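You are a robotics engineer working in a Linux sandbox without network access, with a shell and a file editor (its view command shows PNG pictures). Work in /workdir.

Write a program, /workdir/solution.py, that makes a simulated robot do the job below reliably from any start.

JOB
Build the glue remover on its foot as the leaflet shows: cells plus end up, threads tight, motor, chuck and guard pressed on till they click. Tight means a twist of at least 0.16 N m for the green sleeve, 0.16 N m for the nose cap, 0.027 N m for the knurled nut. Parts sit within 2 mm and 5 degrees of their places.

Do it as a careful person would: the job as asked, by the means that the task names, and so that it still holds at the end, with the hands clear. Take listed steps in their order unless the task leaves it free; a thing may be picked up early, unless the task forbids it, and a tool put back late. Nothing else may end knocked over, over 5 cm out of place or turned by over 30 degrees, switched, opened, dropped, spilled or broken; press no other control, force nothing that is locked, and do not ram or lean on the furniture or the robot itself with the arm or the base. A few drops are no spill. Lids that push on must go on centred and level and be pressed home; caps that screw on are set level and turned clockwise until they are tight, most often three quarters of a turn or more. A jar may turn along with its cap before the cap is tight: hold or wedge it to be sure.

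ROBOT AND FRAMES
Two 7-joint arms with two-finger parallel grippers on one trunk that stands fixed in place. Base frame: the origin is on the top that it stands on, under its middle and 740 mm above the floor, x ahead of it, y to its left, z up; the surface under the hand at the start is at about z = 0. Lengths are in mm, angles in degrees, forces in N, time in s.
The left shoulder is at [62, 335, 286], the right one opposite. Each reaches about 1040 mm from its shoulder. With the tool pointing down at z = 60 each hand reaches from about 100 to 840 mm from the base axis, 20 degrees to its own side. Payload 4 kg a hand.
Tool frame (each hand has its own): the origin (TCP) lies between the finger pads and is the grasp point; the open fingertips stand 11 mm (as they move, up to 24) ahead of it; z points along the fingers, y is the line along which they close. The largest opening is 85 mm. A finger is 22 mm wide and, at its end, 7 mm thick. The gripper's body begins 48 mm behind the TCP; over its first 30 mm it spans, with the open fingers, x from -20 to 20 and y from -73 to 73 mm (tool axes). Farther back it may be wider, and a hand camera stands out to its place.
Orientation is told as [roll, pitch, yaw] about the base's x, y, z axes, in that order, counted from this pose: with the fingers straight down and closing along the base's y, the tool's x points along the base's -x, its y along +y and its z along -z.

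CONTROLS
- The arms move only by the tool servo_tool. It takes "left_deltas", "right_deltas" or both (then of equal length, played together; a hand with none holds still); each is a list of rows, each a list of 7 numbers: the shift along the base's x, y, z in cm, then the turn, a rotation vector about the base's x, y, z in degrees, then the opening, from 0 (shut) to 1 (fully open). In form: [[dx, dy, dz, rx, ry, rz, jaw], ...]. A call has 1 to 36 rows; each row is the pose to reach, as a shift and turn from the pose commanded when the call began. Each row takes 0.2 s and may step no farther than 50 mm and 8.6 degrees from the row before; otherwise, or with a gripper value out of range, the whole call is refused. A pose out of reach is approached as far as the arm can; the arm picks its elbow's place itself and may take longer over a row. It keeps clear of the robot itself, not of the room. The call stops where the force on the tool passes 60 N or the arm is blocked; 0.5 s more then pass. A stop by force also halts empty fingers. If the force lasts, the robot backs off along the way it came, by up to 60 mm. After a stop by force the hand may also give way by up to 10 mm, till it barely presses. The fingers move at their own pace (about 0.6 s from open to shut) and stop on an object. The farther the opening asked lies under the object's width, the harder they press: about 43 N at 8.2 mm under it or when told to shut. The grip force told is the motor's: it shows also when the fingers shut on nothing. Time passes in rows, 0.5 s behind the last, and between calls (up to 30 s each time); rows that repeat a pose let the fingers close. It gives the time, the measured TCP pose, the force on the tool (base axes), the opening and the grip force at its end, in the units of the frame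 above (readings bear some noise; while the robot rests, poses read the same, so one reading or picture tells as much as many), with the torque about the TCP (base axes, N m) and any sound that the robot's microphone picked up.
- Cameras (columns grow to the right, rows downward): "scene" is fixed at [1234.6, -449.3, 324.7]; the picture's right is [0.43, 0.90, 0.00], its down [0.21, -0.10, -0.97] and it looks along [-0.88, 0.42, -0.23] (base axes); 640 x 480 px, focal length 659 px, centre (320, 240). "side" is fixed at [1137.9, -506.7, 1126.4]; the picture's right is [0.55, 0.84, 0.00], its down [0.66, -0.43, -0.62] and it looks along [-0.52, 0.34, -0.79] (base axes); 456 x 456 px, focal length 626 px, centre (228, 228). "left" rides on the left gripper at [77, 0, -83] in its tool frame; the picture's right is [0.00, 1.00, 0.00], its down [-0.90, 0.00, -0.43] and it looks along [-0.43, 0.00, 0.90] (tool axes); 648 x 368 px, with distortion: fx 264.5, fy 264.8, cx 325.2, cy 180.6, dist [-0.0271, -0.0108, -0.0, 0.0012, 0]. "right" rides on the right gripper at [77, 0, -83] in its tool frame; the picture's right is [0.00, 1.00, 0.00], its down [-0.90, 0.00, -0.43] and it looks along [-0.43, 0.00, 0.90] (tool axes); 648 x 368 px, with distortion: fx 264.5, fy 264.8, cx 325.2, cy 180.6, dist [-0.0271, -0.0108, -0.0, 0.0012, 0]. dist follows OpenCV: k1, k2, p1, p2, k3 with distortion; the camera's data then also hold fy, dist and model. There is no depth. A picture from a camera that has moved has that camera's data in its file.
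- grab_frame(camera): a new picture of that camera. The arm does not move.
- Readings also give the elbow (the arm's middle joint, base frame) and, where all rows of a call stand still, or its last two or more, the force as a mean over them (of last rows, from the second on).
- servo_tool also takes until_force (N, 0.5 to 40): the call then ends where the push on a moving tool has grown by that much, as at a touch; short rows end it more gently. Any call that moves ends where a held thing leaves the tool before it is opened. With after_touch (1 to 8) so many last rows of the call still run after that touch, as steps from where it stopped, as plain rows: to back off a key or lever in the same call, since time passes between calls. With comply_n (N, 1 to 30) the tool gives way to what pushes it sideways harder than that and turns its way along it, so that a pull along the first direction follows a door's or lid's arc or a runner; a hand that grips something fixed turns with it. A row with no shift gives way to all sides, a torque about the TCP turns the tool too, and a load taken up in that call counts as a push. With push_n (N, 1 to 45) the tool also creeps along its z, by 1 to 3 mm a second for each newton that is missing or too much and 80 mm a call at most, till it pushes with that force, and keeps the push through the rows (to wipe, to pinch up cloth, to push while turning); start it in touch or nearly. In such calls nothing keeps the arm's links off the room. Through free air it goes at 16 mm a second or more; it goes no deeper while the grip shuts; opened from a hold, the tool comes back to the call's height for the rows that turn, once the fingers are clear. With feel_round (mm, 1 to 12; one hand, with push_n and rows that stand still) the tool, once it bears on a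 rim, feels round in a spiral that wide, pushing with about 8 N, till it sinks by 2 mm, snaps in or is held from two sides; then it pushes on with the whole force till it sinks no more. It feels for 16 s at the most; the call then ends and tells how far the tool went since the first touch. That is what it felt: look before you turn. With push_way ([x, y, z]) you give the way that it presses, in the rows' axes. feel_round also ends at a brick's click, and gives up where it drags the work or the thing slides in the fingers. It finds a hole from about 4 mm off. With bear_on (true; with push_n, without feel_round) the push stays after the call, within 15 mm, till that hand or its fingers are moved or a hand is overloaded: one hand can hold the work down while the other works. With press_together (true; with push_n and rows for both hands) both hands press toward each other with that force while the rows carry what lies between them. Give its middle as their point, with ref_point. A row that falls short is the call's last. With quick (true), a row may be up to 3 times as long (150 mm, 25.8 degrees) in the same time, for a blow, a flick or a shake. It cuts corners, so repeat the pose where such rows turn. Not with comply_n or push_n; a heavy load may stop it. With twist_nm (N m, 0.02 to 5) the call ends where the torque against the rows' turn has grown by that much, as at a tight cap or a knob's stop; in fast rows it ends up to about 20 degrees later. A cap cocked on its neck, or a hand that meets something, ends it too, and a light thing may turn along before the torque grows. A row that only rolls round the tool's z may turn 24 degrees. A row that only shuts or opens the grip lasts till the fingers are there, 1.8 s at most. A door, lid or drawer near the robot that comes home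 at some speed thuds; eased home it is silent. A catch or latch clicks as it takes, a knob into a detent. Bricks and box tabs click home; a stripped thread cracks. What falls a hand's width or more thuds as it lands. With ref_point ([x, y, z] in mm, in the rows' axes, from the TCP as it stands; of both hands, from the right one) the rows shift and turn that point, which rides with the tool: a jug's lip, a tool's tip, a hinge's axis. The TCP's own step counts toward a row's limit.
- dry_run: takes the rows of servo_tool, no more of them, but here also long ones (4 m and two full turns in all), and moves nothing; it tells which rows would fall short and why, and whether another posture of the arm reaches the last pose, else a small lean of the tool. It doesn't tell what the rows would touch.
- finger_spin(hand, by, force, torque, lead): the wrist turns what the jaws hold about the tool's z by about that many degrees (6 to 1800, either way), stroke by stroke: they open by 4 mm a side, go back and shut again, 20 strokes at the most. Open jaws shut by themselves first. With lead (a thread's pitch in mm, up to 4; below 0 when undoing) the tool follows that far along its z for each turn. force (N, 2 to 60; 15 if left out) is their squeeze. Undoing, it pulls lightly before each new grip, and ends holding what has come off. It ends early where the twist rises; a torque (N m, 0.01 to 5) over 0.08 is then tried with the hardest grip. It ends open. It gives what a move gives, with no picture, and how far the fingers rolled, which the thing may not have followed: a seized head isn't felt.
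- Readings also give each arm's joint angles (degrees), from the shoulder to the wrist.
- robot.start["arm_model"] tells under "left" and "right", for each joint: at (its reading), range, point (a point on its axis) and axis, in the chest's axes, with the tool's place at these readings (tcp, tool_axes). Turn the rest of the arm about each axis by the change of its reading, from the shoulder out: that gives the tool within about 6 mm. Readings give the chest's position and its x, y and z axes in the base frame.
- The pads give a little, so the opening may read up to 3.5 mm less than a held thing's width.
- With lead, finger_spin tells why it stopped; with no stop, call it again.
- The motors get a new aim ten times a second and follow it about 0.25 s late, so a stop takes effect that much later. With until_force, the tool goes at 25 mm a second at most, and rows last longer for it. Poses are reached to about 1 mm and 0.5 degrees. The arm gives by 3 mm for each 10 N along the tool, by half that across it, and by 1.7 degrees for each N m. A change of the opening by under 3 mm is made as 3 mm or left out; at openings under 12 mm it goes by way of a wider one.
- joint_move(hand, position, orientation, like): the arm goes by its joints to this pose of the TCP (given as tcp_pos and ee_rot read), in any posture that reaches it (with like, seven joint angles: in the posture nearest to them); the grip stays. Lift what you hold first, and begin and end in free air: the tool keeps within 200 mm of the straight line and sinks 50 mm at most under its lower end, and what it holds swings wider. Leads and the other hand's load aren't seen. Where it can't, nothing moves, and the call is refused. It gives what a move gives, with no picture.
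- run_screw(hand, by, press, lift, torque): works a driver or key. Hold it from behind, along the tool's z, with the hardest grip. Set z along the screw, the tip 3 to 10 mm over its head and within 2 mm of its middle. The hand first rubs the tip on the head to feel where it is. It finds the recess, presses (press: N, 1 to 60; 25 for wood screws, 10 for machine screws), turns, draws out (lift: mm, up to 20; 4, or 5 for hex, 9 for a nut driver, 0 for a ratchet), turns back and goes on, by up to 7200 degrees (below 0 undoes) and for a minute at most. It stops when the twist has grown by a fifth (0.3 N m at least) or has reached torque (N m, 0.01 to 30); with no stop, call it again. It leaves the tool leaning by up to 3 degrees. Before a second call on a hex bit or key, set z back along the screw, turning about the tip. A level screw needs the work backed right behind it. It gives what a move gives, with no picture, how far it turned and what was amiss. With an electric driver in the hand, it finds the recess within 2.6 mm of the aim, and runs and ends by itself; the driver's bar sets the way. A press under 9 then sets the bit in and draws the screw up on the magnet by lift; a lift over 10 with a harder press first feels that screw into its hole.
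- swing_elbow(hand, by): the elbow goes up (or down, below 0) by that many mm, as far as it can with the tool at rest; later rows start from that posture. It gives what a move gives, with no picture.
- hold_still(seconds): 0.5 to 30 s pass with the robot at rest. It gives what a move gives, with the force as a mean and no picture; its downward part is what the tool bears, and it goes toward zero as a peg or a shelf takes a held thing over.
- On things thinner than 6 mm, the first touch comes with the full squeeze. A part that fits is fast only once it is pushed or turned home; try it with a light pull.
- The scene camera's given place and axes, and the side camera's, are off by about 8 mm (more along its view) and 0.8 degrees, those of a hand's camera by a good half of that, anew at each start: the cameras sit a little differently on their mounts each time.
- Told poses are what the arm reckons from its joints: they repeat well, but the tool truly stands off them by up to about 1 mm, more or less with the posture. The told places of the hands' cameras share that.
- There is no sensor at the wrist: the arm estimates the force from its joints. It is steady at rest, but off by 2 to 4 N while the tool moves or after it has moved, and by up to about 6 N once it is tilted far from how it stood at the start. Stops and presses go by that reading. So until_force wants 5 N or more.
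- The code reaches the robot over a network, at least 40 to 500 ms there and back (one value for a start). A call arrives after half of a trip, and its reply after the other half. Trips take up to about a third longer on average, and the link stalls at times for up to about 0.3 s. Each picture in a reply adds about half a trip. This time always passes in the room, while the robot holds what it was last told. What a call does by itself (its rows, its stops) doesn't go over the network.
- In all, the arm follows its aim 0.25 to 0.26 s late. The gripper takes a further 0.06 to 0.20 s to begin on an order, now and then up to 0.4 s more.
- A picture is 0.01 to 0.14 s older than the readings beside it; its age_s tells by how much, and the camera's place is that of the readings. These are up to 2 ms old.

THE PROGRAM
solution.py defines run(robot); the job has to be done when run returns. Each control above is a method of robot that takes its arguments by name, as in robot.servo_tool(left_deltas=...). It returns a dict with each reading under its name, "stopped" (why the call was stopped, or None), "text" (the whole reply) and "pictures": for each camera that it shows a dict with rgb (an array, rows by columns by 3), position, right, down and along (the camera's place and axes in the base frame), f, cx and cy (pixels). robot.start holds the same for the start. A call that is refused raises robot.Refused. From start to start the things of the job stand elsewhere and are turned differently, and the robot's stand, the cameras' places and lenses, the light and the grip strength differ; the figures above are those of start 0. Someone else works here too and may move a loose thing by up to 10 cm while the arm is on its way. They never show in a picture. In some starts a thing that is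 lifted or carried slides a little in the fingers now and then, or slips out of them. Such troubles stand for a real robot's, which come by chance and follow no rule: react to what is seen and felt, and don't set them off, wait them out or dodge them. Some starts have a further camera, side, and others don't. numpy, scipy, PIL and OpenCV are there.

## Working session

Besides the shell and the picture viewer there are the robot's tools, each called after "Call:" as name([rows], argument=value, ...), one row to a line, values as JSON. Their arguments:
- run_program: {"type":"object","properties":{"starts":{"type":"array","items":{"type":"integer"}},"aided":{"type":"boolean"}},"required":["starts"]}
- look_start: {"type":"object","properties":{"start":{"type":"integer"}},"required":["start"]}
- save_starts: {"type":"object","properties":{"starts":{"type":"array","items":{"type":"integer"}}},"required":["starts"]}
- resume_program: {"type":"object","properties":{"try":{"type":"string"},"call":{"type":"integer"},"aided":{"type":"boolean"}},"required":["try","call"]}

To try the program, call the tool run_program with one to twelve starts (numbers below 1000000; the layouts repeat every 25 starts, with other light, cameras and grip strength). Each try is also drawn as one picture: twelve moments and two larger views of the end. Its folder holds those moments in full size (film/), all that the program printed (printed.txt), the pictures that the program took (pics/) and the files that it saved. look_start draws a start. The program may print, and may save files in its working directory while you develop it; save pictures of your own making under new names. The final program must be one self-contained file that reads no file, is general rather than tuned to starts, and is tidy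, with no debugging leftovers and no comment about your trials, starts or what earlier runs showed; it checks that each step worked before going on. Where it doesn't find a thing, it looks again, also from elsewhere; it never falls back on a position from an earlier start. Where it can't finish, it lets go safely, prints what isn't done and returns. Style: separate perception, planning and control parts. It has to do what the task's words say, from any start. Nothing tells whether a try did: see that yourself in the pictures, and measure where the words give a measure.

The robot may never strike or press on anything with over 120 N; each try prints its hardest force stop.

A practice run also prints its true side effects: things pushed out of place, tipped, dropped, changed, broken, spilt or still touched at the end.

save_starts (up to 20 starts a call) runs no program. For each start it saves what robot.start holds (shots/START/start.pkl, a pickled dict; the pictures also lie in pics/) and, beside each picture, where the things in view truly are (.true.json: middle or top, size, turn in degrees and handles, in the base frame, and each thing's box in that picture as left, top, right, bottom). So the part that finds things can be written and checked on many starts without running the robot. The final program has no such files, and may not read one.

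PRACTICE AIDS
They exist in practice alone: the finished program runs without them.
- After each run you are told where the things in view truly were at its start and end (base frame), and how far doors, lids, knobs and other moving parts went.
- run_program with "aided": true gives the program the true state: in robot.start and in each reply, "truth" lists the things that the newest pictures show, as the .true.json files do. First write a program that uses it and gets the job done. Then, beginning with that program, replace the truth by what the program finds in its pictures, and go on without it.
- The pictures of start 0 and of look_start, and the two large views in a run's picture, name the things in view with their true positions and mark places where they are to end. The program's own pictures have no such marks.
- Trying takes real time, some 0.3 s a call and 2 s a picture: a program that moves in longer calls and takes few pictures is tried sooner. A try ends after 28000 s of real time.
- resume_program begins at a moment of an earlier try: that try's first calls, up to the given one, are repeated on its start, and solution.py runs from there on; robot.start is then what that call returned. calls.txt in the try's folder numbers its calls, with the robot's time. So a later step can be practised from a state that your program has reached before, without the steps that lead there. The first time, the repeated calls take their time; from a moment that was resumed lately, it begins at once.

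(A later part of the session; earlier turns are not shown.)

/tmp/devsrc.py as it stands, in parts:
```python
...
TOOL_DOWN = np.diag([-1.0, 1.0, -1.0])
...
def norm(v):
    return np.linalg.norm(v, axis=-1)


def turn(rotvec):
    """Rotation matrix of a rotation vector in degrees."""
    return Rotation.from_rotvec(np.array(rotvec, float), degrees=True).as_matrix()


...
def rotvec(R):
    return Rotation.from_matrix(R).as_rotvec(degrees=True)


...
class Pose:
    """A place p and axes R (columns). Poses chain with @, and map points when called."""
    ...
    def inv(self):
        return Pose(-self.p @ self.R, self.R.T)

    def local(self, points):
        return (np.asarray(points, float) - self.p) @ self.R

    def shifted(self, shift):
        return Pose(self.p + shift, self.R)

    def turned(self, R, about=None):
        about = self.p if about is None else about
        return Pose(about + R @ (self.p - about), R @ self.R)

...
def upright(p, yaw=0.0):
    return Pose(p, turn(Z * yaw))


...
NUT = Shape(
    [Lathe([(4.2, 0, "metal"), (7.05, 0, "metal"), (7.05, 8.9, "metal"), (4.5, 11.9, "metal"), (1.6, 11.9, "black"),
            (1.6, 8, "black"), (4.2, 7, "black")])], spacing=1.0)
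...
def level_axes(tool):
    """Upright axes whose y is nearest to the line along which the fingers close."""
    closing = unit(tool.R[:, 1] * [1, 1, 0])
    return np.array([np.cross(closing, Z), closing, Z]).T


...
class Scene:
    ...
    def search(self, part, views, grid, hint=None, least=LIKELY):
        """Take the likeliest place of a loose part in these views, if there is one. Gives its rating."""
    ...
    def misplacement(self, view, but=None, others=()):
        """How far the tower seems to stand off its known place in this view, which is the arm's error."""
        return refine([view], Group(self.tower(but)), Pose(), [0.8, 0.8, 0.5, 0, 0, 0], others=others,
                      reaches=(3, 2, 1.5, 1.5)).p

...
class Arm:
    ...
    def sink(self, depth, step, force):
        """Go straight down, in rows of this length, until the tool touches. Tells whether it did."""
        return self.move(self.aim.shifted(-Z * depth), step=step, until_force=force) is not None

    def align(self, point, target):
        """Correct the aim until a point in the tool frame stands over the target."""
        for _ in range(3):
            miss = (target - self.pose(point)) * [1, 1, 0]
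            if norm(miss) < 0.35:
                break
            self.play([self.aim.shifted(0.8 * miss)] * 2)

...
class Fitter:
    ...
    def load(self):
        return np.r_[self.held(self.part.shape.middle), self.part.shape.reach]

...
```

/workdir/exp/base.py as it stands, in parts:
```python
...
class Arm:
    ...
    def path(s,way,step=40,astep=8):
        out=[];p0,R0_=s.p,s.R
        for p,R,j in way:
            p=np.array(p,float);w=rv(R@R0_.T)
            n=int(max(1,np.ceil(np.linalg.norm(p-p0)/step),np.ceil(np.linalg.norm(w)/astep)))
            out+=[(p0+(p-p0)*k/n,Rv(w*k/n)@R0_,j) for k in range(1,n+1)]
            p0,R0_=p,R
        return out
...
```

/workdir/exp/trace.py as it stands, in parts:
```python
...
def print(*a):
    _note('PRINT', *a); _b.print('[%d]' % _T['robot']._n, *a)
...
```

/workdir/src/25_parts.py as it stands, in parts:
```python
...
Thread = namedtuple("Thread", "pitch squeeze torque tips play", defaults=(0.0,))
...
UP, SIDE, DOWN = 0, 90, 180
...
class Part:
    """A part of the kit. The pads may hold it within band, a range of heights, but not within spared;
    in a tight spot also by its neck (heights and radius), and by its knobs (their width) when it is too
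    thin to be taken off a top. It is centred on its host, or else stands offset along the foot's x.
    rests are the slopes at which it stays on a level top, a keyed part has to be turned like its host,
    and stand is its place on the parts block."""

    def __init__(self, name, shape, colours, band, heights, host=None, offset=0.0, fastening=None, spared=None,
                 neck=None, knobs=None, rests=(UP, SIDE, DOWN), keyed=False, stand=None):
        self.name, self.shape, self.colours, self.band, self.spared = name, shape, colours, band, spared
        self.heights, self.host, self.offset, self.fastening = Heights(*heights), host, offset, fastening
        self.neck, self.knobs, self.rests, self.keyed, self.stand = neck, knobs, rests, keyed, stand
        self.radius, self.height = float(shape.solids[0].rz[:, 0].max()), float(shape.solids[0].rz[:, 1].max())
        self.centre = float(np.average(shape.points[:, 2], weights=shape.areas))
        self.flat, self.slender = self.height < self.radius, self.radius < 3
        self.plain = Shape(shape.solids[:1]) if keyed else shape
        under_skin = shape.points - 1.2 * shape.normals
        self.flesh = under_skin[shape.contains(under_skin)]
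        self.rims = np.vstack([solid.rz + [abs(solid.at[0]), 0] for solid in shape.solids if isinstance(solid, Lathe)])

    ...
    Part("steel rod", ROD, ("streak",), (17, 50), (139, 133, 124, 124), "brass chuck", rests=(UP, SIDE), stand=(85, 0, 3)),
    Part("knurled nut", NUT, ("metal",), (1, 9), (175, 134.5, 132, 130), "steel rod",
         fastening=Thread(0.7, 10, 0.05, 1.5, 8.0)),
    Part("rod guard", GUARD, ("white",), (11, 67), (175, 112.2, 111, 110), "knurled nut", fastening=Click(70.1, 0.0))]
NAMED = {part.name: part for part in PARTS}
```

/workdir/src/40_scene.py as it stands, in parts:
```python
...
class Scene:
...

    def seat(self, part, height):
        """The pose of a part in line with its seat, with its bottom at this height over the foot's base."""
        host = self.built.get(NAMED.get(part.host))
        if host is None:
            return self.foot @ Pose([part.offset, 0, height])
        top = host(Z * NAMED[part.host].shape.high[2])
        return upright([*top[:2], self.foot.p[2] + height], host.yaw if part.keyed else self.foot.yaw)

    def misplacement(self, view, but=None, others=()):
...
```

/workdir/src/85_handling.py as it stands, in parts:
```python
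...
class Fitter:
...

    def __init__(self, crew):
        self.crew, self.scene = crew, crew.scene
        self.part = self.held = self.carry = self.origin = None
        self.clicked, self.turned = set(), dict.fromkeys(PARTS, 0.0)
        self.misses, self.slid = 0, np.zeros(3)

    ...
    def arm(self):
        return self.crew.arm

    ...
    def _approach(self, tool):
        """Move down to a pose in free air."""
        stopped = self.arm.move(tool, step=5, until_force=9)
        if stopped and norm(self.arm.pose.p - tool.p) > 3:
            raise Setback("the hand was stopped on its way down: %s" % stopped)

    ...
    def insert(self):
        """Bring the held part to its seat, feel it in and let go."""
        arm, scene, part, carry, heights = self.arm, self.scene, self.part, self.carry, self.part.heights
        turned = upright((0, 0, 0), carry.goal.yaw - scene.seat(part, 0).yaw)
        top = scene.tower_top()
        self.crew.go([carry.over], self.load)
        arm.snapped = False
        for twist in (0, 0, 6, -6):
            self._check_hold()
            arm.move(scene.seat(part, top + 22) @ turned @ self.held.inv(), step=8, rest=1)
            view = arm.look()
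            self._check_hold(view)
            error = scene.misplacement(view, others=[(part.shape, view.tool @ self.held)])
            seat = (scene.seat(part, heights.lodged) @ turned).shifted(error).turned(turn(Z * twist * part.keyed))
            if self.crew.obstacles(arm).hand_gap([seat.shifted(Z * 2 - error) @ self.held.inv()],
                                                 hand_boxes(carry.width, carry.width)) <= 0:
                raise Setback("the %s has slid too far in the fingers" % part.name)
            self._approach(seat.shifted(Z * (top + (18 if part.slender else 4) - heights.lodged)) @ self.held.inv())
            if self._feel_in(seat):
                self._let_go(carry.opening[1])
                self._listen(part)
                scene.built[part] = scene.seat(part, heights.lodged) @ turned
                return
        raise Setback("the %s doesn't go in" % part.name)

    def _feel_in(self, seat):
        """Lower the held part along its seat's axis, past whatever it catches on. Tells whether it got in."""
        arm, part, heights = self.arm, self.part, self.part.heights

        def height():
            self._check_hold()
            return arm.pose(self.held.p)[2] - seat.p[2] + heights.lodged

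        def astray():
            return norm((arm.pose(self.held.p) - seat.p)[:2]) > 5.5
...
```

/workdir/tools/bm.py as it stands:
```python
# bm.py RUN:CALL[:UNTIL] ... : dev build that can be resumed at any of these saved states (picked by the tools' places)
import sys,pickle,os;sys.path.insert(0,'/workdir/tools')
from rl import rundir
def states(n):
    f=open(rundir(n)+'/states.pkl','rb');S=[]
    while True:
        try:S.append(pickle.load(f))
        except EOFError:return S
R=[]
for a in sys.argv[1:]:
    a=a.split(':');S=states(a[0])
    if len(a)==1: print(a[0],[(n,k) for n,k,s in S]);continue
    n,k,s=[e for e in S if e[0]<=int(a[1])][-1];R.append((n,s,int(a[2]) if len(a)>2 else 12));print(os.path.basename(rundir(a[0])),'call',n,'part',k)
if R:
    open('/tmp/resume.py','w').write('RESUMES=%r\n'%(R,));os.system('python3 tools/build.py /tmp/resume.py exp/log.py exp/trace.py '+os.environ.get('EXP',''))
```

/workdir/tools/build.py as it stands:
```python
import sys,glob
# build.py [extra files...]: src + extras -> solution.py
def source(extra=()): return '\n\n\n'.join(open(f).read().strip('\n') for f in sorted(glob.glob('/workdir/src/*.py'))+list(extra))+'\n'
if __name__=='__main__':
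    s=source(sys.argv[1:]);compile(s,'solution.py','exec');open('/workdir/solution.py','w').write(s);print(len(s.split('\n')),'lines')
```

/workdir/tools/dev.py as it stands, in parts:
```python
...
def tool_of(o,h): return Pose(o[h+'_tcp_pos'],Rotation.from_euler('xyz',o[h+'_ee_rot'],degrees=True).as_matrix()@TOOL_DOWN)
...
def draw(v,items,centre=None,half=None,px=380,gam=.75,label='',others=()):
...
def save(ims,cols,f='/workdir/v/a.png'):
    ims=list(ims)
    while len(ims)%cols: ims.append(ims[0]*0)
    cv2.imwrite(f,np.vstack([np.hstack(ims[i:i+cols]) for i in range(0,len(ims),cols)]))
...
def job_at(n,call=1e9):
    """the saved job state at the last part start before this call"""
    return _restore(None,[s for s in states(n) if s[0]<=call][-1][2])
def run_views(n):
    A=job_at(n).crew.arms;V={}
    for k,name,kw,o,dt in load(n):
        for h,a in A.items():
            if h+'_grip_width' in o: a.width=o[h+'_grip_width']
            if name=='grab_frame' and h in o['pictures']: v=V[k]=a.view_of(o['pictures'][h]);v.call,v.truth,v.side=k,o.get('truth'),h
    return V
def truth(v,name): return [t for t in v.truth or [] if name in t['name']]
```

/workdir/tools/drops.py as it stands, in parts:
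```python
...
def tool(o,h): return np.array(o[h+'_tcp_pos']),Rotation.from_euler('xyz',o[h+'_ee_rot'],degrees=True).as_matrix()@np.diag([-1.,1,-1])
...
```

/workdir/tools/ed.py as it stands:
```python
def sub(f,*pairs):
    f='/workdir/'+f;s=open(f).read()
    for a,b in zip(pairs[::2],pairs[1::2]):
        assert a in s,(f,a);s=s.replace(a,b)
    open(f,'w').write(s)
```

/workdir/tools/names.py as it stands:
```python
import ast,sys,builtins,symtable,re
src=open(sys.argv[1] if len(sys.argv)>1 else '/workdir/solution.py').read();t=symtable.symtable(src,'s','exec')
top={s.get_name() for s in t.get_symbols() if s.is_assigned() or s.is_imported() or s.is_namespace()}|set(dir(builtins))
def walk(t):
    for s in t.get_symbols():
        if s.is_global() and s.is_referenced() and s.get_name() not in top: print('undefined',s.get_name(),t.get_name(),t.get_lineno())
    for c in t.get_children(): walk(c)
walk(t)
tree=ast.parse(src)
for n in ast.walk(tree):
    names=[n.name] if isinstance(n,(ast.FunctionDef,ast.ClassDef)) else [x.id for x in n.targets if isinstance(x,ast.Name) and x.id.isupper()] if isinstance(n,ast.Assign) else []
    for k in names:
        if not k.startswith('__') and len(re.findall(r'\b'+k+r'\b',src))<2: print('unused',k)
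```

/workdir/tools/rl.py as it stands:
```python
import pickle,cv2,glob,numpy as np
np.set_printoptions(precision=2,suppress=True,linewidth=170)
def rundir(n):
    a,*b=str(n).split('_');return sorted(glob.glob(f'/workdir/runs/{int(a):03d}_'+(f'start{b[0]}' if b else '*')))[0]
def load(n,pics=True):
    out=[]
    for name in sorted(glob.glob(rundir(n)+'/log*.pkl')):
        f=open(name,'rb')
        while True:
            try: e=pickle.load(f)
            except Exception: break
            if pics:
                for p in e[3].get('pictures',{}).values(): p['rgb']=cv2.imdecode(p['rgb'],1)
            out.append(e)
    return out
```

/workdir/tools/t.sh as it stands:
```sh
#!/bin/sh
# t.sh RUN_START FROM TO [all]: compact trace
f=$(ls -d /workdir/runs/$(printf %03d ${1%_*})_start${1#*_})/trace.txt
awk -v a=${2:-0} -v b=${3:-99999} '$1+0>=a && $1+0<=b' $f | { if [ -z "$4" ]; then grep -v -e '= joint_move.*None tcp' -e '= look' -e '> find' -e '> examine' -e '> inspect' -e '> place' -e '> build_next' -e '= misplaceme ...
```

```bash
cd /workdir; cat > /tmp/e3.py <<'EOF'
import sys;sys.path.insert(0,'/workdir/tools')
from ed import sub
sub('src/25_parts.py',
'''    thin to be taken off a top. It is centred on its host, or else stands offset along the foot's x.
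    rests are the slopes at which it stays on a level top, a keyed part has to be turned like its host,
    and stand is its place on the parts block."""
''','''    thin to be taken off a top. It is centred on its host, or else stands offset along the foot's x, and
    may have to be threaded over a guide first. rests are the slopes at which it stays on a level top, a
    keyed part has to be turned like its host, and stand is its place on the parts block."""
''',
'''rests=(UP, SIDE, DOWN), keyed=False, stand=None):''','''rests=(UP, SIDE, DOWN), keyed=False, stand=None, guide=None):''',
'''        self.neck, self.knobs, self.rests, self.keyed, self.stand = neck, knobs, rests, keyed, stand
''','''        self.neck, self.knobs, self.rests, self.keyed, self.stand, self.guide = neck, knobs, rests, keyed, stand, guide
''',
'''(175, 134.5, 132, 130), "steel rod",
         fastening=Thread(0.7, 10, 0.05, 1.5, 8.0)),''','''(175, 134.5, 132, 130), "brass chuck",
         fastening=Thread(0.7, 10, 0.05, 1.5, 8.0), guide="steel rod"),''')
sub('src/85_handling.py',
'''    def __init__(self, crew):
''','''    # How the aim at a seat changes from try to try: a keyed part is turned, any other is shifted.
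    TWISTS = [upright((0, 0, 0), yaw) for yaw in (0, 0, 6, -6)]
    SHIFTS = [Pose(), Pose()] + [Pose(turn(Z * yaw) @ X * 1.5) for yaw in (0, 120, 240)]

    def __init__(self, crew):
''',
'''        for twist in (0, 0, 6, -6):
''','''        for change in self.TWISTS if part.keyed else self.SHIFTS:
''',
'''@ turned).shifted(error).turned(turn(Z * twist * part.keyed))
''','''@ turned @ change).shifted(error)
''',
'''            self._approach(seat.shifted(Z * (top + (18 if part.slender else 4) - heights.lodged)) @ self.held.inv())
''','''            start = seat.shifted(Z * (top + (18 if part.slender else 4) - heights.lodged))
            self._approach(start @ self.held.inv())
            if part.guide:
                self._thread_over(scene.top_of(NAMED[part.guide]) + error, seat.p)
''',
'''    def _feel_in(self, seat):
''','''    def _thread_over(self, tip, seat):
        """Lower the held part over the tip of its guide, which may lean, and then in line with its seat."""
        for target, depth in ((tip, 20), (seat, 16)):
            self.arm.align(self.held.p, target)
            if self.arm.sink(depth, 2.0, 6):
                break

    def _feel_in(self, seat):
''')
sub('src/40_scene.py',
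'''    def seat(self, part, height):
        """The pose of a part in line with its seat, with its bottom at this height over the foot's base."""
        host = self.built.get(NAMED.get(part.host))
        if host is None:
            return self.foot @ Pose([part.offset, 0, height])
        top = host(Z * NAMED[part.host].shape.high[2])
        return upright([*top[:2], self.foot.p[2] + height], host.yaw if part.keyed else self.foot.yaw)
''','''    def top_of(self, part):
        return self.built[part](Z * part.shape.high[2])

    def seat(self, part, height):
        """The pose of a part in line with its seat, with its bottom at this height over the foot's base."""
        host = NAMED.get(part.host)
        if host not in self.built:
            return self.foot @ Pose([part.offset, 0, height])
        return upright([*self.top_of(host)[:2], self.foot.p[2] + height], (self.built[host] if part.keyed else self.foot).yaw)
''')
EOF
python3 /tmp/e3.py; python3 tools/names.py; python3 tools/bm.py 055_135:496:11
```

```text
undefined experiment lambda 2930
2951 lines
055_start135 call 496 part 9
```

Call:
resume_program(try="055_start135", call=496, aided=true)

```text
start 135: the program ran to its end; ended at 1853 s after 145 calls; force stops 0; side effects: none; picture: runs/058_start135/film.png
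truly, at the start (base frame, mm): purple cell middle [338.0, -199.0, 18.0], turned -133.0 degrees; purple cell middle [270.0, 14.0, 18.0], turned -51.0 degrees; contact bridge middle [181.0, -6.0, 8.0], turned 38.0 degrees; round board middle [610.0, -75.0, 27.0], turned 0.0 degrees; motor cup middle [361.0, 16.0, 8.0], turned -105.0 degrees; steel rod middle [770.0, -74.0, 28.0], turned 0.0 degrees; silver motor middle [589.0, 50.0, 14.0], turned 106.0 degrees; green sleeve middle [424.0, 103.0, 23.0], turned -67.0 degrees; nose cap middle [668.0, 42.0, 10.0], turned 88.0 degrees; brass chuck middle [773.0, -12.0, 6.0], turned -83.0 degrees; knurled nut middle [500.0, -148.0, 6.0], turned -47.0 degrees; rod guard middle [614.0, -208.0, 10.0], turned -151.0 degrees; leaflet middle [547.0, 292.0, 133.0], turned 0.0 degrees; parts block middle [685.0, -75.0, 13.0], turned 0.0 degrees
truly, at the end (base frame, mm): steel rod middle [500.0, -34.0, 149.0], turned -18.0 degrees; green sleeve middle [500.0, -35.0, 61.0], turned -95.0 degrees; nose cap middle [500.0, -35.0, 104.0], turned 96.0 degrees; brass chuck middle [500.0, -35.0, 126.0], turned 118.0 degrees; knurled nut middle [500.0, -35.0, 136.0], turned -42.0 degrees; rod guard middle [614.0, -208.0, 10.0], turned -151.0 degrees
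[641] Not built: rod guard
clock 1852 calls 641 cpu 20
```

```bash
cd /workdir; W=170 tools/t.sh 58_135 548 620
```

```text
 550 1531 = search(knurled nut,[2],(502.2,-149.7,0.3)/up/y-0.1,0.33) -> 0.47 (500.4,-147.5,0.3)/up/y-0.1 
 550 1531 = identify(knurled nut,[2],(500.4,-147.5,0.3)/up/y-0.1) -> (0.47,(500.4,-147.5,0.3)/up/y104.8,0.13) [2.8s]
 550 1531 < examine -> True (500.4,-147.5,0.3)/up/y104.8 [5.0s]
 550 1531 = plan_toward_seat(knurled nut,[2],0.60,True) True 
 550 1531 > take(knurled nut,Carry(2.03 right w14.1 open[28.1,28.1] grasp(0.0,0.0,25.7)/ax[0.0,0.0,-1.0]/y-60.0 goal(500.2,-33.9,132.3)/up/y149.9 above[22,38,0,98,0,45,22
 552 1540 = play([3],28.10) tcp(501.0,-148.0,85.6) F[-2.2,1.2,-1.7] w28.1 
 553 1543 = play([8],uf=9) tcp(500.6,-147.7,47.4) F[-0.2,1.4,1.0] w28.1 
 555 1546 = play([8],uf=7) tcp(500.8,-147.9,25.8) F[-2.0,0.9,0.6] w28.1 
 556 1548 = play([3],0) tcp(501.1,-147.6,26.2) F[-2.1,0.8,0.0] w14.4 
 557 1548 = fit_gripped(knurled nut,(500.6,-147.3,0.3)/up/y104.8,[2]) -> (-2.2,0.1,26.0)/ax[-0.002,0.0,-1.0]/y-59.9 
 558 1550 = play([4]) tcp(501.2,-147.6,33.8) F[-1.8,1.2,0.0] w14.4 
 559 1552 = play([5]) tcp(501.6,-147.4,86.0) F[-1.8,1.7,0.4] w14.4 
 559 1552 < take held (-2.2,0.1,26.0)/ax[-0.002,0.0,-1.0]/y-59.9 planned (0.0,0.0,25.7)/ax[0.0,0.0,-1.0]/y-60.0 
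 559 1552 > insert()
 562 1558 = play([2]) tcp(501.1,-32.1,222.2) F[-1.7,0.2,0.4] w14.4 
 563 1558 = fit_held(knurled nut,(-2.2,0.1,26.0)/ax[-0.002,0.0,-1.0]/y-59.9) -> (-2.2,0.1,26.0)/ax[-0.002,0.0,-1.0]/y-59.9 
 564 1560 = play([4],uf=9) tcp(500.7,-31.6,203.8) F[-1.1,0.3,-0.4] w14.4 
 565 1562 = play([2]) tcp(500.8,-31.6,204.2) F[-1.1,0.1,-0.3] w14.4 
 566 1563 = play([2]) tcp(500.2,-32.2,204.3) F[-2.4,0.7,-1.0] w14.4 
 567 1566 = play([10],uf=6) tcp(500.1,-32.1,183.5) F[-1.2,2.0,-0.9] w14.4 
 568 1567 = play([2]) tcp(500.6,-31.3,183.9) F[-1.3,1.5,-0.2] w14.4 
 569 1570 = play([8],uf=6) tcp(500.6,-31.4,168.1) F[-1.3,-0.2,0.8] w14.4 
 569 1570 > _feel_in((500.5,-33.5,132.1)/up/y149.9)
 570 1572 = play([16],uf=6) -> TOUCH10 tcp(501.0,-31.6,164.1) F[-0.7,0.9,0.1] w14.4 
 571 1574 = play([6],push_n=8.80) tcp(501.1,-31.1,163.9) F[-0.9,-0.8,8.6] w14.4 
 572 1592 = play([6],push_n=9.80,feel_round=2.50) tcp(500.1,-32.2,164.0) F[-2.1,1.8,7.5] w14.4 
 573 1595 = play([15]) tcp(498.5,-32.3,203.4) F[-2.1,0.8,-0.7] w14.4 
 573 1595 < _feel_in -> False 
 574 1597 = play([3]) tcp(498.9,-31.9,217.9) F[-1.6,1.4,-1.1] w14.4 
 575 1597 = fit_held(knurled nut,(-2.2,0.1,26.0)/ax[-0.002,0.0,-1.0]/y-59.9) -> (-2.2,0.1,26.0)/ax[-0.002,0.0,-1.0]/y-59.9 
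 576 1600 = play([4],uf=9) tcp(498.9,-31.8,198.6) F[-1.5,1.0,-0.6] w14.4 
 577 1601 = play([2]) tcp(499.8,-32.3,198.8) F[-1.7,1.3,0.0] w14.4 
 578 1602 = play([2]) tcp(499.7,-32.3,198.8) F[-1.6,1.2,0.0] w14.4 
 579 1604 = play([2]) tcp(501.0,-32.1,198.7) F[-1.5,1.9,0.2] w14.4 
 580 1606 = play([10],uf=6) tcp(500.7,-32.7,178.9) F[-1.5,1.2,0.1] w14.4 
 581 1608 = play([2]) tcp(500.4,-30.8,178.9) F[-2.3,1.1,-0.1] w14.4 
 582 1609 = play([2]) tcp(500.5,-32.2,179.0) F[-2.0,1.3,-0.1] w14.4 
 583 1610 = play([2]) tcp(499.7,-31.9,178.9) F[-1.3,1.8,-0.3] w14.4 
 584 1613 = play([8],uf=6) tcp(499.7,-31.6,164.2) F[-2.2,1.1,2.4] w14.4 
 584 1613 > _feel_in((500.3,-33.8,132.1)/up/y149.9)
 585 1614 = play([2]) tcp(500.2,-31.8,164.2) F[-2.2,1.4,2.3] w14.4 
 586 1616 = play([12],uf=6) -> TOUCH5 tcp(500.8,-31.1,164.1) F[-2.0,1.5,0.1] w14.4 
 587 1618 = play([6],push_n=10.30) tcp(501.3,-30.9,163.9) F[-2.4,1.0,10.4] w14.4 
 588 1635 = play([6],push_n=11.30,feel_round=2.50) tcp(500.1,-32.4,163.9) F[-1.5,1.6,7.3] w14.4 
 589 1639 = play([15]) tcp(498.8,-32.2,203.4) F[-1.8,0.5,-0.7] w14.4 
 589 1639 < _feel_in -> False 
 590 1640 = play([3]) tcp(499.0,-31.2,217.0) F[-1.5,0.9,-0.1] w14.4 
 591 1640 = fit_held(knurled nut,(-2.2,0.1,26.0)/ax[-0.002,0.0,-1.0]/y-59.9) -> (-2.2,0.1,26.0)/ax[-0.002,0.0,-1.0]/y-59.9 
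 592 1643 = play([4],uf=9) tcp(498.0,-30.4,199.0) F[-0.6,0.1,0.3] w14.4 
 593 1645 = play([2]) tcp(499.7,-31.7,199.3) F[-1.0,1.1,0.5] w14.4 
 594 1646 = play([2]) tcp(500.6,-32.2,199.2) F[-1.1,1.6,0.0] w14.4 
 595 1647 = play([2]) tcp(500.2,-32.6,199.2) F[-0.6,1.6,-0.6] w14.4 
 596 1650 = play([10],uf=6) tcp(500.3,-32.6,179.1) F[-2.0,1.7,0.3] w14.4 
 597 1651 = play([2]) tcp(498.8,-31.2,179.1) F[-1.8,1.4,0.4] w14.4 
 598 1652 = play([2]) tcp(499.3,-30.7,179.0) F[-2.2,1.0,-0.2] w14.4 
 599 1654 = play([2]) tcp(499.3,-30.7,179.2) F[-2.1,0.8,-0.3] w14.4 
 600 1656 = play([8],uf=6) tcp(498.8,-30.7,164.2) F[-0.8,2.0,2.0] w14.4 
 600 1656 > _feel_in((498.9,-33.0,132.1)/up/y149.9)
 601 1658 = play([12],uf=6) -> TOUCH6 tcp(499.2,-30.7,164.3) F[-0.4,0.4,1.9] w14.4 
 602 1660 = play([6],push_n=10.00) tcp(499.8,-30.6,163.9) F[-0.7,0.4,10.1] w14.4 
 603 1667 = play([6],push_n=11.00,feel_round=2.50) -> stopped in row 6 (right hand): it sank and bears again,or is held from two sides; the commanded pose is now the meas
 603 1667 < _feel_in -> True 
 604 1668 = play([3],28.10) tcp(499.2,-33.3,158.3) F[-2.4,0.7,-0.3] w28.1 
 605 1670 = play([5]) tcp(499.8,-33.2,188.4) F[-2.5,1.1,-1.0] w28.1 
 605 1670 > sits(knurled nut,132,3.20)
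 606 1672 = play([3]) tcp(499.5,-33.0,223.6) F[-1.4,1.4,-0.3] w28.1 
 607 1674 = play([3],85.00) tcp(499.4,-33.1,223.1) F[-1.4,1.3,-0.2] w85.0 
 614 1689 = measure(knurled nut,[2],[130.0,132.5,135.0]) -> (0.50,(500.1,-34.3,133.1)/ax[0.007,-0.002,1.0]/y-0.1) 
 614 1689 < inspect -> True (-0.2,0.3,132.8)/ax[0.007,-0.002,1.0]/y0.0 [2.3s]
 614 1689 < sits -> True [2.3s]
 614 1689 > screw(knurled nut)
 614 1689 > _stand_over(knurled nut,1.50,14.10,26.10,90)
 614 1689 = plan_stand([12],70.91,[2],90) -> (7,[33.76,33.43,0.05,74.86,-0.03,71.7,-3.74]) 
 617 1698 = play([3],26.10) tcp(499.6,-34.3,229.4) F[-2.0,0.5,0.4] w26.1 
 619 1702 = play([14],uf=9) tcp(500.4,-34.1,163.1) F[-0.6,1.0,0.2] w26.1 
 620 1704 = play([2]) tcp(500.0,-34.2,163.2) F[-0.8,0.9,0.7] w26.1 
```

```bash
cd /workdir; cat > tools/gripstat.py <<'EOF'
exec(open('/workdir/tools/dev.py').read())
import re
from collections import defaultdict
out=defaultdict(list)
for d in sorted(sum((glob.glob('runs/%03d_*'%int(a)) for a in sys.argv[2:]),[])):
    n=d[5:8]+'_'+d.split('start')[-1];E={e[0]:e for e in load(n,False)};lines=open(d+'/trace.txt').read().split('\n');cur=None
    for i,l in enumerate(lines):
        if m:=re.search(r'> take\(.*?, Carry\(\S+ (\w+)',l): side=m[1];cur=None
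        if m:=re.search(r'fit_gripped\(([a-z ]+), \(([^)]*)\)/ax(\[[^]]*\]).*-> \(([^)]*)\)/ax(\[[^]]*\])',l):
            k=int(l.split()[0]);T=tool_of(E[k-1][3],side);P=NAMED[m[1]];p,ax,h,hax=(np.array(eval(m[j])) for j in (2,3,4,5))
            A=level_axes(T);corr=(T(h+hax*P.height/2)-(p+ax*P.height/2))@A
            cur=dict(n=n,k=k,part=P,corr=corr,h=h,lying=abs(ax[2])<.7,T=T,A=A,slid=False)
        if cur and (m:=re.search(r'fit_held\(.*-> \(([^)]*)\)',l)): cur['slid']|=norm(np.array(eval(m[1]))-cur['h'])>.1
        if cur and 'cocked' in l: cur['slid']=True
        if cur and '< _feel_in -> True' in l: cur['rel']=tool_of(E[int(l.split()[0])][3],side)
        if cur and (m:=re.search(r'= misplacement.*-> (\[[^]]*\])',l)) and 'rel' not in cur: cur['err']=np.array(eval(m[1]))
        if cur and 'rel' in cur and (m:=re.search(r'measure\(.*-> \(\S+ \(([^)]*)\)',l)): cur['seen']=np.array(eval(m[1]))
        if cur and 'seen' in cur and '< sits -> True' in l:
            if not cur['slid']:
                miss=cur['seen']+cur['err']-cur['rel'](cur['h']);miss[2]=0
                out[cur['part'].name,bool(cur['lying'])].append((n,cur['corr'],miss@cur['rel'].R@cur['T'].R.T@cur['A']))
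            cur=None
np.set_printoptions(precision=2,suppress=True)
for key,R in out.items():
    c=np.array([r[1] for r in R]);m=np.array([r[2] for r in R])
    print('%-28s n %2d corr mean %s sd %s max %.1f| miss x mean %.2f sd %.2f; without corr mean %.2f sd %.2f; y sd %.2f'%(key,len(R),c.mean(0),c.std(0),np.abs(c[:,0]).max(),m[:,0].mean(),m[:,0].std(),(m+c)[:,0].mean(),(m+c)[:,0].std(),m[:,1].std()))
    if sys.argv[1] in key[0]:
        for r in R: print('   ',*r)
EOF
python3 tools/gripstat.py xxx 50 53 54 55 56 57 58
```

```text
('first cell', False)        n 41 corr mean [0.   0.   0.03] sd [0.58 0.43 0.25] max 1.3| miss x mean 0.38 sd 0.63; without corr mean 0.38 sd 0.46; y sd 0.68
('second cell', False)       n 39 corr mean [0.05 0.04 0.03] sd [0.67 0.42 0.27] max 1.5| miss x mean 0.13 sd 0.83; without corr mean 0.18 sd 0.85; y sd 0.63
('contact bridge', False)    n 41 corr mean [-0.01 -0.03 -0.03] sd [0.6  0.45 0.33] max 1.3| miss x mean 0.30 sd 0.73; without corr mean 0.29 sd 0.62; y sd 0.50
('round board', False)       n 41 corr mean [ 0.21 -0.08  0.16] sd [0.62 0.63 0.29] max 1.7| miss x mean -0.30 sd 0.77; without corr mean -0.08 sd 0.54; y sd 0.62
('motor cup', False)         n 32 corr mean [-0.02  0.04  0.02] sd [0.59 0.38 0.29] max 1.4| miss x mean -0.01 sd 0.66; without corr mean -0.03 sd 0.48; y sd 0.54
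('motor', True)              n 34 corr mean [ 0.21  0.02 -0.03] sd [0.7  0.38 0.31] max 1.6| miss x mean -0.00 sd 0.01; without corr mean 0.21 sd 0.70; y sd 0.65
('green sleeve', True)       n 36 corr mean [-0.17 -0.03  0.21] sd [0.63 0.48 0.29] max 1.4| miss x mean -0.00 sd 0.01; without corr mean -0.18 sd 0.63; y sd 0.77
('nose cap', False)          n 36 corr mean [-0.06 -0.06  0.14] sd [0.6  0.43 0.21] max 1.6| miss x mean -0.18 sd 0.59; without corr mean -0.24 sd 0.56; y sd 0.55
('brass chuck', True)        n 35 corr mean [-0.12  0.07  0.05] sd [0.56 0.39 0.29] max 1.4| miss x mean 0.00 sd 0.01; without corr mean -0.12 sd 0.56; y sd 0.58
('steel rod', False)         n 35 corr mean [ 0.07 -0.02  0.06] sd [0.64 0.21 0.28] max 1.3| miss x mean 0.36 sd 0.76; without corr mean 0.43 sd 0.94; y sd 0.73
('knurled nut', False)       n 37 corr mean [0.12 0.08 0.04] sd [0.78 0.46 0.26] max 2.1| miss x mean 0.27 sd 1.15; without corr mean 0.39 sd 0.98; y sd 0.77
('rod guard', True)          n 34 corr mean [ 0.21 -0.01 -0.1 ] sd [0.75 0.32 0.28] max 2.1| miss x mean 0.00 sd 0.01; without corr mean 0.21 sd 0.75; y sd 0.58
('second cell', True)        n  2 corr mean [-0.17  0.42  0.36] sd [0.22 0.42 0.02] max 0.4| miss x mean -0.00 sd 0.00; without corr mean -0.17 sd 0.22; y sd 0.22
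('motor', False)             n  1 corr mean [-0.21  0.65  0.2 ] sd [0. 0. 0.] max 0.2| miss x mean -0.80 sd 0.00; without corr mean -1.01 sd 0.00; y sd 0.00
('brass chuck', False)       n  1 corr mean [-0.99 -0.47 -0.1 ] sd [0. 0. 0.] max 1.0| miss x mean 1.13 sd 0.00; without corr mean 0.14 sd 0.00; y sd 0.00
('steel rod', True)          n  3 corr mean [-0.16 -0.14  0.01] sd [0.27 0.06 0.25] max 0.4| miss x mean -0.01 sd 0.01; without corr mean -0.17 sd 0.27; y sd 0.61
('knurled nut', True)        n  1 corr mean [-0.14  0.35  0.26] sd [0. 0. 0.] max 0.1| miss x mean 0.00 sd 0.00; without corr mean -0.14 sd 0.00; y sd 0.00
```

```bash
cd /workdir; cat > /tmp/a3.py <<'EOF'
exec(open('/workdir/tools/dev.py').read())
V=run_views('58_135');nut=NAMED['knurled nut'];p=upright([500.6,-147.3,.3],0)
ims=[]
for k in (555,557,563):
    v=V[k] if k in V else V[k-1];print(v.call,v.tool,[t['centre'] for t in truth(v,'nut')])
    ims.append(draw(v,[],p(NUT.middle) if k<560 else v.tool([0,0,20]),14))
for k in (555,557,563):
    v=V[k] if k in V else V[k-1]
    ims.append(draw(v,[(NUT,p if k<560 else v.tool@V[557].tool.inv()@p)],p(NUT.middle) if k<560 else v.tool([0,0,20]),14))
save(ims,3)
EOF
python3 /tmp/a3.py
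```

```text
554 (501.4, -146.9, 47.6) [[500.0, -148.0, 6.0]]
557 (501.9, -146.5, 26.3) [[500.0, -149.0, 6.0]]
563 (501.4, -31.0, 222.5) [[501.0, -34.0, 202.0]]
```

View /workdir/v/a.png

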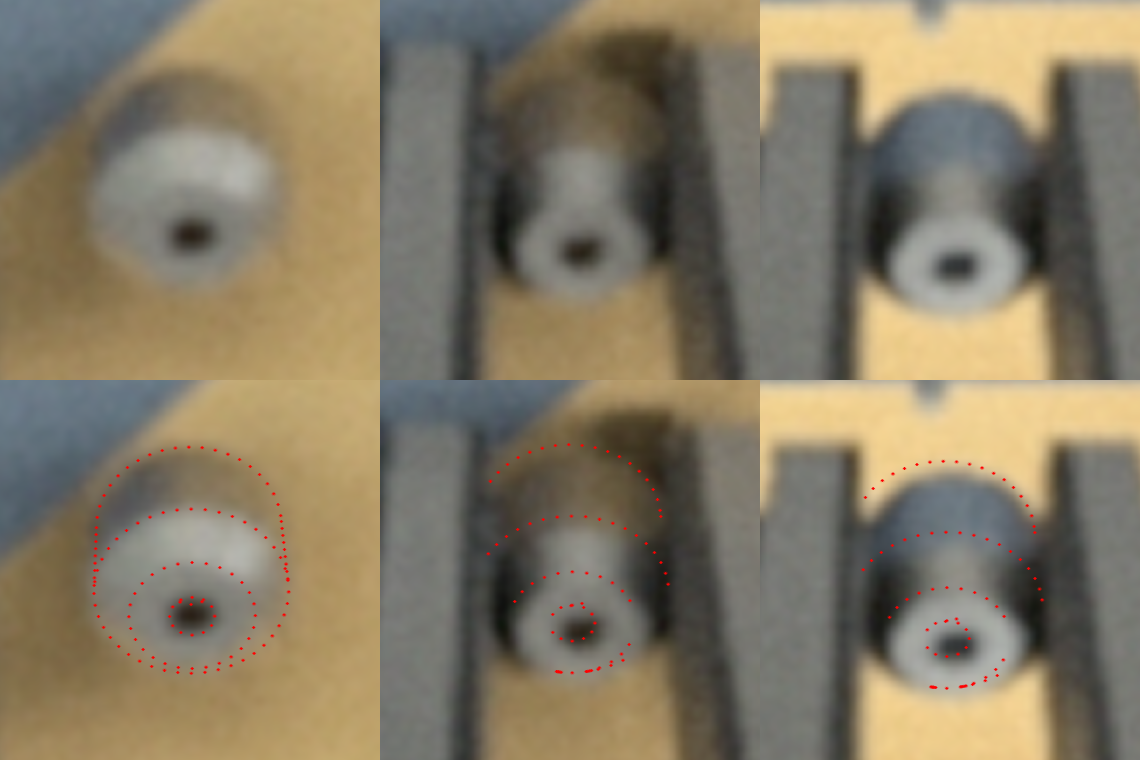

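```bash
cd /workdir; cat > /tmp/a4.py <<'EOF'
exec(open('/workdir/tools/dev.py').read())
np.set_printoptions(precision=2,suppress=True,linewidth=170)
for n in ['55_135','55_133','55_130','55_126','54_35','53_112','50_102']:
    L=load(n);A=job_at(n).crew.arms;last={};D=[];B=[];prev=None
    for k,name,kw,o,dt in L:
        for h,a in A.items():
            if h+'_tcp_pos' in o: last[h]=tool_of(o,h)
            if name=='grab_frame' and h in o['pictures']:
                p=o['pictures'][h];told=Pose(p['position'],Rotation.from_matrix(np.array([p['right'],p['down'],p['along']],float).T).as_matrix())
                t=told@a.told_camera.inv();d=last[h].inv()@t;D.append([*d.p,*rotvec(d.R),prev=='joint_move']);B.append(t.p-last[h].p)
        prev=name
    D=np.array(D);B=np.array(B);j=D[:,6]>0
    print(n,len(D),'tool frame mean',D[:,:6].mean(0),'sd',D[:,:6].std(0),'| base mean',B.mean(0),'sd',B.std(0),'sd servo',D[~j,:3].std(0))
    print('     told_camera',[ (a.told_camera.p,rotvec(a.told_camera.R)) for a in A.values()][1])
EOF
python3 /tmp/a4.py
```

```text
55_135 163 tool frame mean [ 0.72 -0.28 -0.03 -0.    0.03 -0.05] sd [0.53 0.53 0.3  0.07 0.07 0.06] | base mean [ 0.71  0.37 -0.  ] sd [0.52 0.47 0.36] sd servo [0.46 0.52 0.22]
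     told_camera (array([ 76.3 ,   0.33, -82.9 ]), array([-19.97, -20.04,  88.53]))
55_133 179 tool frame mean [0.57 0.17 0.22 0.06 0.07 0.06] sd [0.42 0.38 0.28 0.07 0.06 0.04] | base mean [ 0.55  0.19 -0.24] sd [0.41 0.37 0.3 ] sd servo [0.43 0.34 0.25]
     told_camera (array([ 76.45,  -0.33, -83.13]), array([-20.1 , -19.96,  88.29]))
55_130 130 tool frame mean [ 0.54  0.46 -0.03  0.18  0.01  0.03] sd [0.35 0.36 0.26 0.1  0.08 0.05] | base mean [ 0.46 -0.4  -0.  ] sd [0.43 0.44 0.26] sd servo [0.32 0.31 0.23]
     told_camera (array([ 76.34,  -0.59, -82.97]), array([-20.1 , -19.85,  88.36]))
55_126 121 tool frame mean [-0.59  0.55  0.07 -0.01  0.01  0.05] sd [0.44 0.46 0.27 0.05 0.05 0.06] | base mean [-0.54 -0.46 -0.05] sd [0.51 0.55 0.27] sd servo [0.39 0.42 0.28]
     told_camera (array([ 77.26,  -0.6 , -83.13]), array([-19.99, -19.97,  88.32]))
54_35 149 tool frame mean [-0.44  0.36  0.15 -0.05 -0.01  0.01] sd [0.35 0.38 0.18 0.05 0.05 0.04] | base mean [-0.41 -0.43 -0.15] sd [0.35 0.32 0.21] sd servo [0.32 0.34 0.18]
     told_camera (array([ 77.2 ,  -0.28, -83.2 ]), array([-19.97, -20.01,  88.37]))
53_112 131 tool frame mean [-0.28 -0.56  0.15 -0.06  0.09  0.  ] sd [0.39 0.39 0.32 0.09 0.11 0.06] | base mean [-0.17  0.62 -0.09] sd [0.38 0.4  0.3 ] sd servo [0.35 0.34 0.27]
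     told_camera (array([ 77.26,   0.5 , -83.03]), array([-20.01, -20.06,  88.33]))
50_102 139 tool frame mean [ 0.05 -0.3  -0.44  0.06 -0.05 -0.01] sd [0.35 0.42 0.25 0.06 0.06 0.04] | base mean [0.09 0.51 0.42] sd [0.26 0.28 0.25] sd servo [0.32 0.39 0.2 ]
     told_camera (array([ 76.76,   0.2 , -82.63]), array([-19.97, -19.91,  88.43]))
```

```bash
cd /workdir; cat > /tmp/a4.py <<'EOF'
exec(open('/workdir/tools/dev.py').read())
np.set_printoptions(precision=2,suppress=True,linewidth=190)
NOM=Pose([77,0,-83],np.array([[0,1,0],[-np.cos(.4451),0,-np.sin(.4451)],[-np.sin(.4451),0,np.cos(.4451)]]).T)
for n in ['55_135','55_133','55_130','55_126','54_35','53_112','50_102']:
    L=load(n);job=job_at(n);A=job.crew.arms;h=job.crew.main.side;aim=None;R=[];prev=None
    for k,name,kw,o,dt in L:
        if h+'_tcp_pos' in o and (kw.get('hand')==h or h+'_deltas' in kw):
            last=tool_of(o,h);q=np.array(o[h+'_joint angles'])
            if name=='joint_move' and not o['stopped']: aim=Pose(kw['position'],Rotation.from_euler('xyz',kw['orientation'],degrees=True).as_matrix()@TOOL_DOWN);kind=0
            elif name=='servo_tool' and aim is not None and not o['stopped'] and 'push_n' not in kw:
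                r=kw[h+'_deltas'][-1];aim=Pose(aim.p+10*np.array(r[:3]),turn(r[3:6])@aim.R);kind=1
            else: aim=None
        if name=='grab_frame' and h in o['pictures'] and aim is not None:
            p=o['pictures'][h];told=Pose(p['position'],Rotation.from_matrix(np.array([p['right'],p['down'],p['along']],float).T).as_matrix())
            cam=told@NOM.inv();R.append([*aim.local(last.p),*aim.local(cam.p),*last.local(cam.p),*rotvec(last.R.T@cam.R),*(last.p-aim.p),*(cam.p-aim.p),kind])
    R=np.array(R)
    for kind in (0,1):
        D=R[R[:,-1]==kind]
        print(n,kind,len(D),'read-aim',D[:,12:15].mean(0),D[:,12:15].std(0),'cam-aim',D[:,15:18].mean(0),D[:,15:18].std(0),'cam-read',D[:,6:9].mean(0),D[:,6:9].std(0),D[:,9:12].mean(0))
EOF
python3 /tmp/a4.py; python3 - <<'EOF'
import json
print(json.load(open('/workdir/start0/pics/000_right.json')))
EOF
```

```text
55_135 0 125 read-aim [ 0.02 -0.12  0.05] [0.33 0.31 0.43] cam-aim [ 0.63  0.19 -0.01] [0.32 0.33 0.41] cam-read [ 0.04 -0.17  0.08] [0.55 0.53 0.32] [0.   0.03 0.11]
55_135 1 38 read-aim [ 0.14 -0.05 -0.11] [0.25 0.3  0.43] cam-aim [ 0.71  0.27 -0.11] [0.28 0.32 0.44] cam-read [ 0.01 -0.2   0.07] [0.46 0.52 0.22] [0.   0.04 0.11]
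55_133 0 116 read-aim [ 0.02  0.03 -0.12] [0.31 0.29 0.34] cam-aim [ 0.5   0.2  -0.13] [0.3  0.28 0.32] cam-read [-0.03  0.04  0.03] [0.42 0.41 0.29] [-0.    0.03 -0.03]
55_133 1 60 read-aim [ 0.03 -0.03 -0.08] [0.31 0.28 0.28] cam-aim [ 0.52  0.15 -0.11] [0.3  0.24 0.31] cam-read [-0.07  0.1   0.05] [0.43 0.33 0.25] [-0.    0.02 -0.03]
55_130 0 81 read-aim [-0.02  0.02 -0.11] [0.28 0.28 0.31] cam-aim [ 0.26 -0.39 -0.14] [0.27 0.26 0.35] cam-read [-0.09  0.14  0.05] [0.37 0.38 0.28] [ 0.01  0.04 -0.03]
55_130 1 46 read-aim [-0.13 -0.04 -0.08] [0.27 0.24 0.31] cam-aim [ 0.11 -0.43 -0.13] [0.27 0.27 0.3 ] cam-read [-0.05  0.21  0.03] [0.32 0.29 0.24] [ 0.06  0.05 -0.02]
55_126 0 79 read-aim [-0.04 -0.05 -0.06] [0.33 0.38 0.3 ] cam-aim [-0.53 -0.36 -0.04] [0.28 0.34 0.3 ] cam-read [-0.24  0.04 -0.01] [0.45 0.48 0.26] [-0.01  0.03 -0.02]
55_126 1 42 read-aim [-0.03 -0.01 -0.09] [0.26 0.25 0.35] cam-aim [-0.58 -0.4  -0.04] [0.28 0.28 0.3 ] cam-read [-0.43  0.03 -0.08] [0.39 0.42 0.28] [-0.02  0.03 -0.  ]
54_35 0 93 read-aim [-0.02 -0.04 -0.09] [0.34 0.32 0.34] cam-aim [-0.38 -0.37 -0.07] [0.34 0.3  0.34] cam-read [-0.17  0.04 -0.01] [0.36 0.4  0.18] [-0.02  0.02  0.  ]
54_35 1 50 read-aim [-0.07 -0.09 -0.11] [0.26 0.25 0.3 ] cam-aim [-0.43 -0.44 -0.13] [0.27 0.23 0.29] cam-read [-0.28  0.04 -0.05] [0.32 0.34 0.18] [-0.02 -0.   -0.  ]
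53_112 0 83 read-aim [-0.02 -0.05 -0.12] [0.3  0.27 0.37] cam-aim [-0.12  0.47 -0.14] [0.26 0.28 0.37] cam-read [-0.08 -0.09  0.05] [0.41 0.42 0.34] [-0.02  0.05 -0.03]
53_112 1 46 read-aim [-0.02 -0.04 -0.08] [0.28 0.27 0.31] cam-aim [-0.13  0.43 -0.08] [0.29 0.29 0.27] cam-read [-0.09 -0.07  0.05] [0.36 0.34 0.27] [-0.02  0.04 -0.03]
50_102 0 88 read-aim [ 0.02 -0.09 -0.1 ] [0.3  0.34 0.38] cam-aim [ 0.12  0.4  -0.07] [0.3  0.32 0.33] cam-read [-0.1  -0.06  0.02] [0.37 0.43 0.27] [0.01 0.03 0.02]
50_102 1 47 read-aim [ 0.05 -0.    0.01] [0.24 0.23 0.28] cam-aim [ 0.16  0.45 -0.08] [0.25 0.29 0.25] cam-read [-0.03 -0.12  0.06] [0.31 0.41 0.19] [0.   0.02 0.03]
{'position': [324.9, -222.8, 435.7], 'right': [-0.0026, 1.0, 0.0004], 'down': [0.9019, 0.0021, 0.432], 'along': [0.432, 0.0015, -0.9019], 'f': 264.5, 'cx': 325.2, 'cy': 180.6, 'fy': 264.8, 'dist': [-0.0271, -0.0108, -0.0, 0.0012, 0], 'model': 'radial', 'age_s': 0.045}
```

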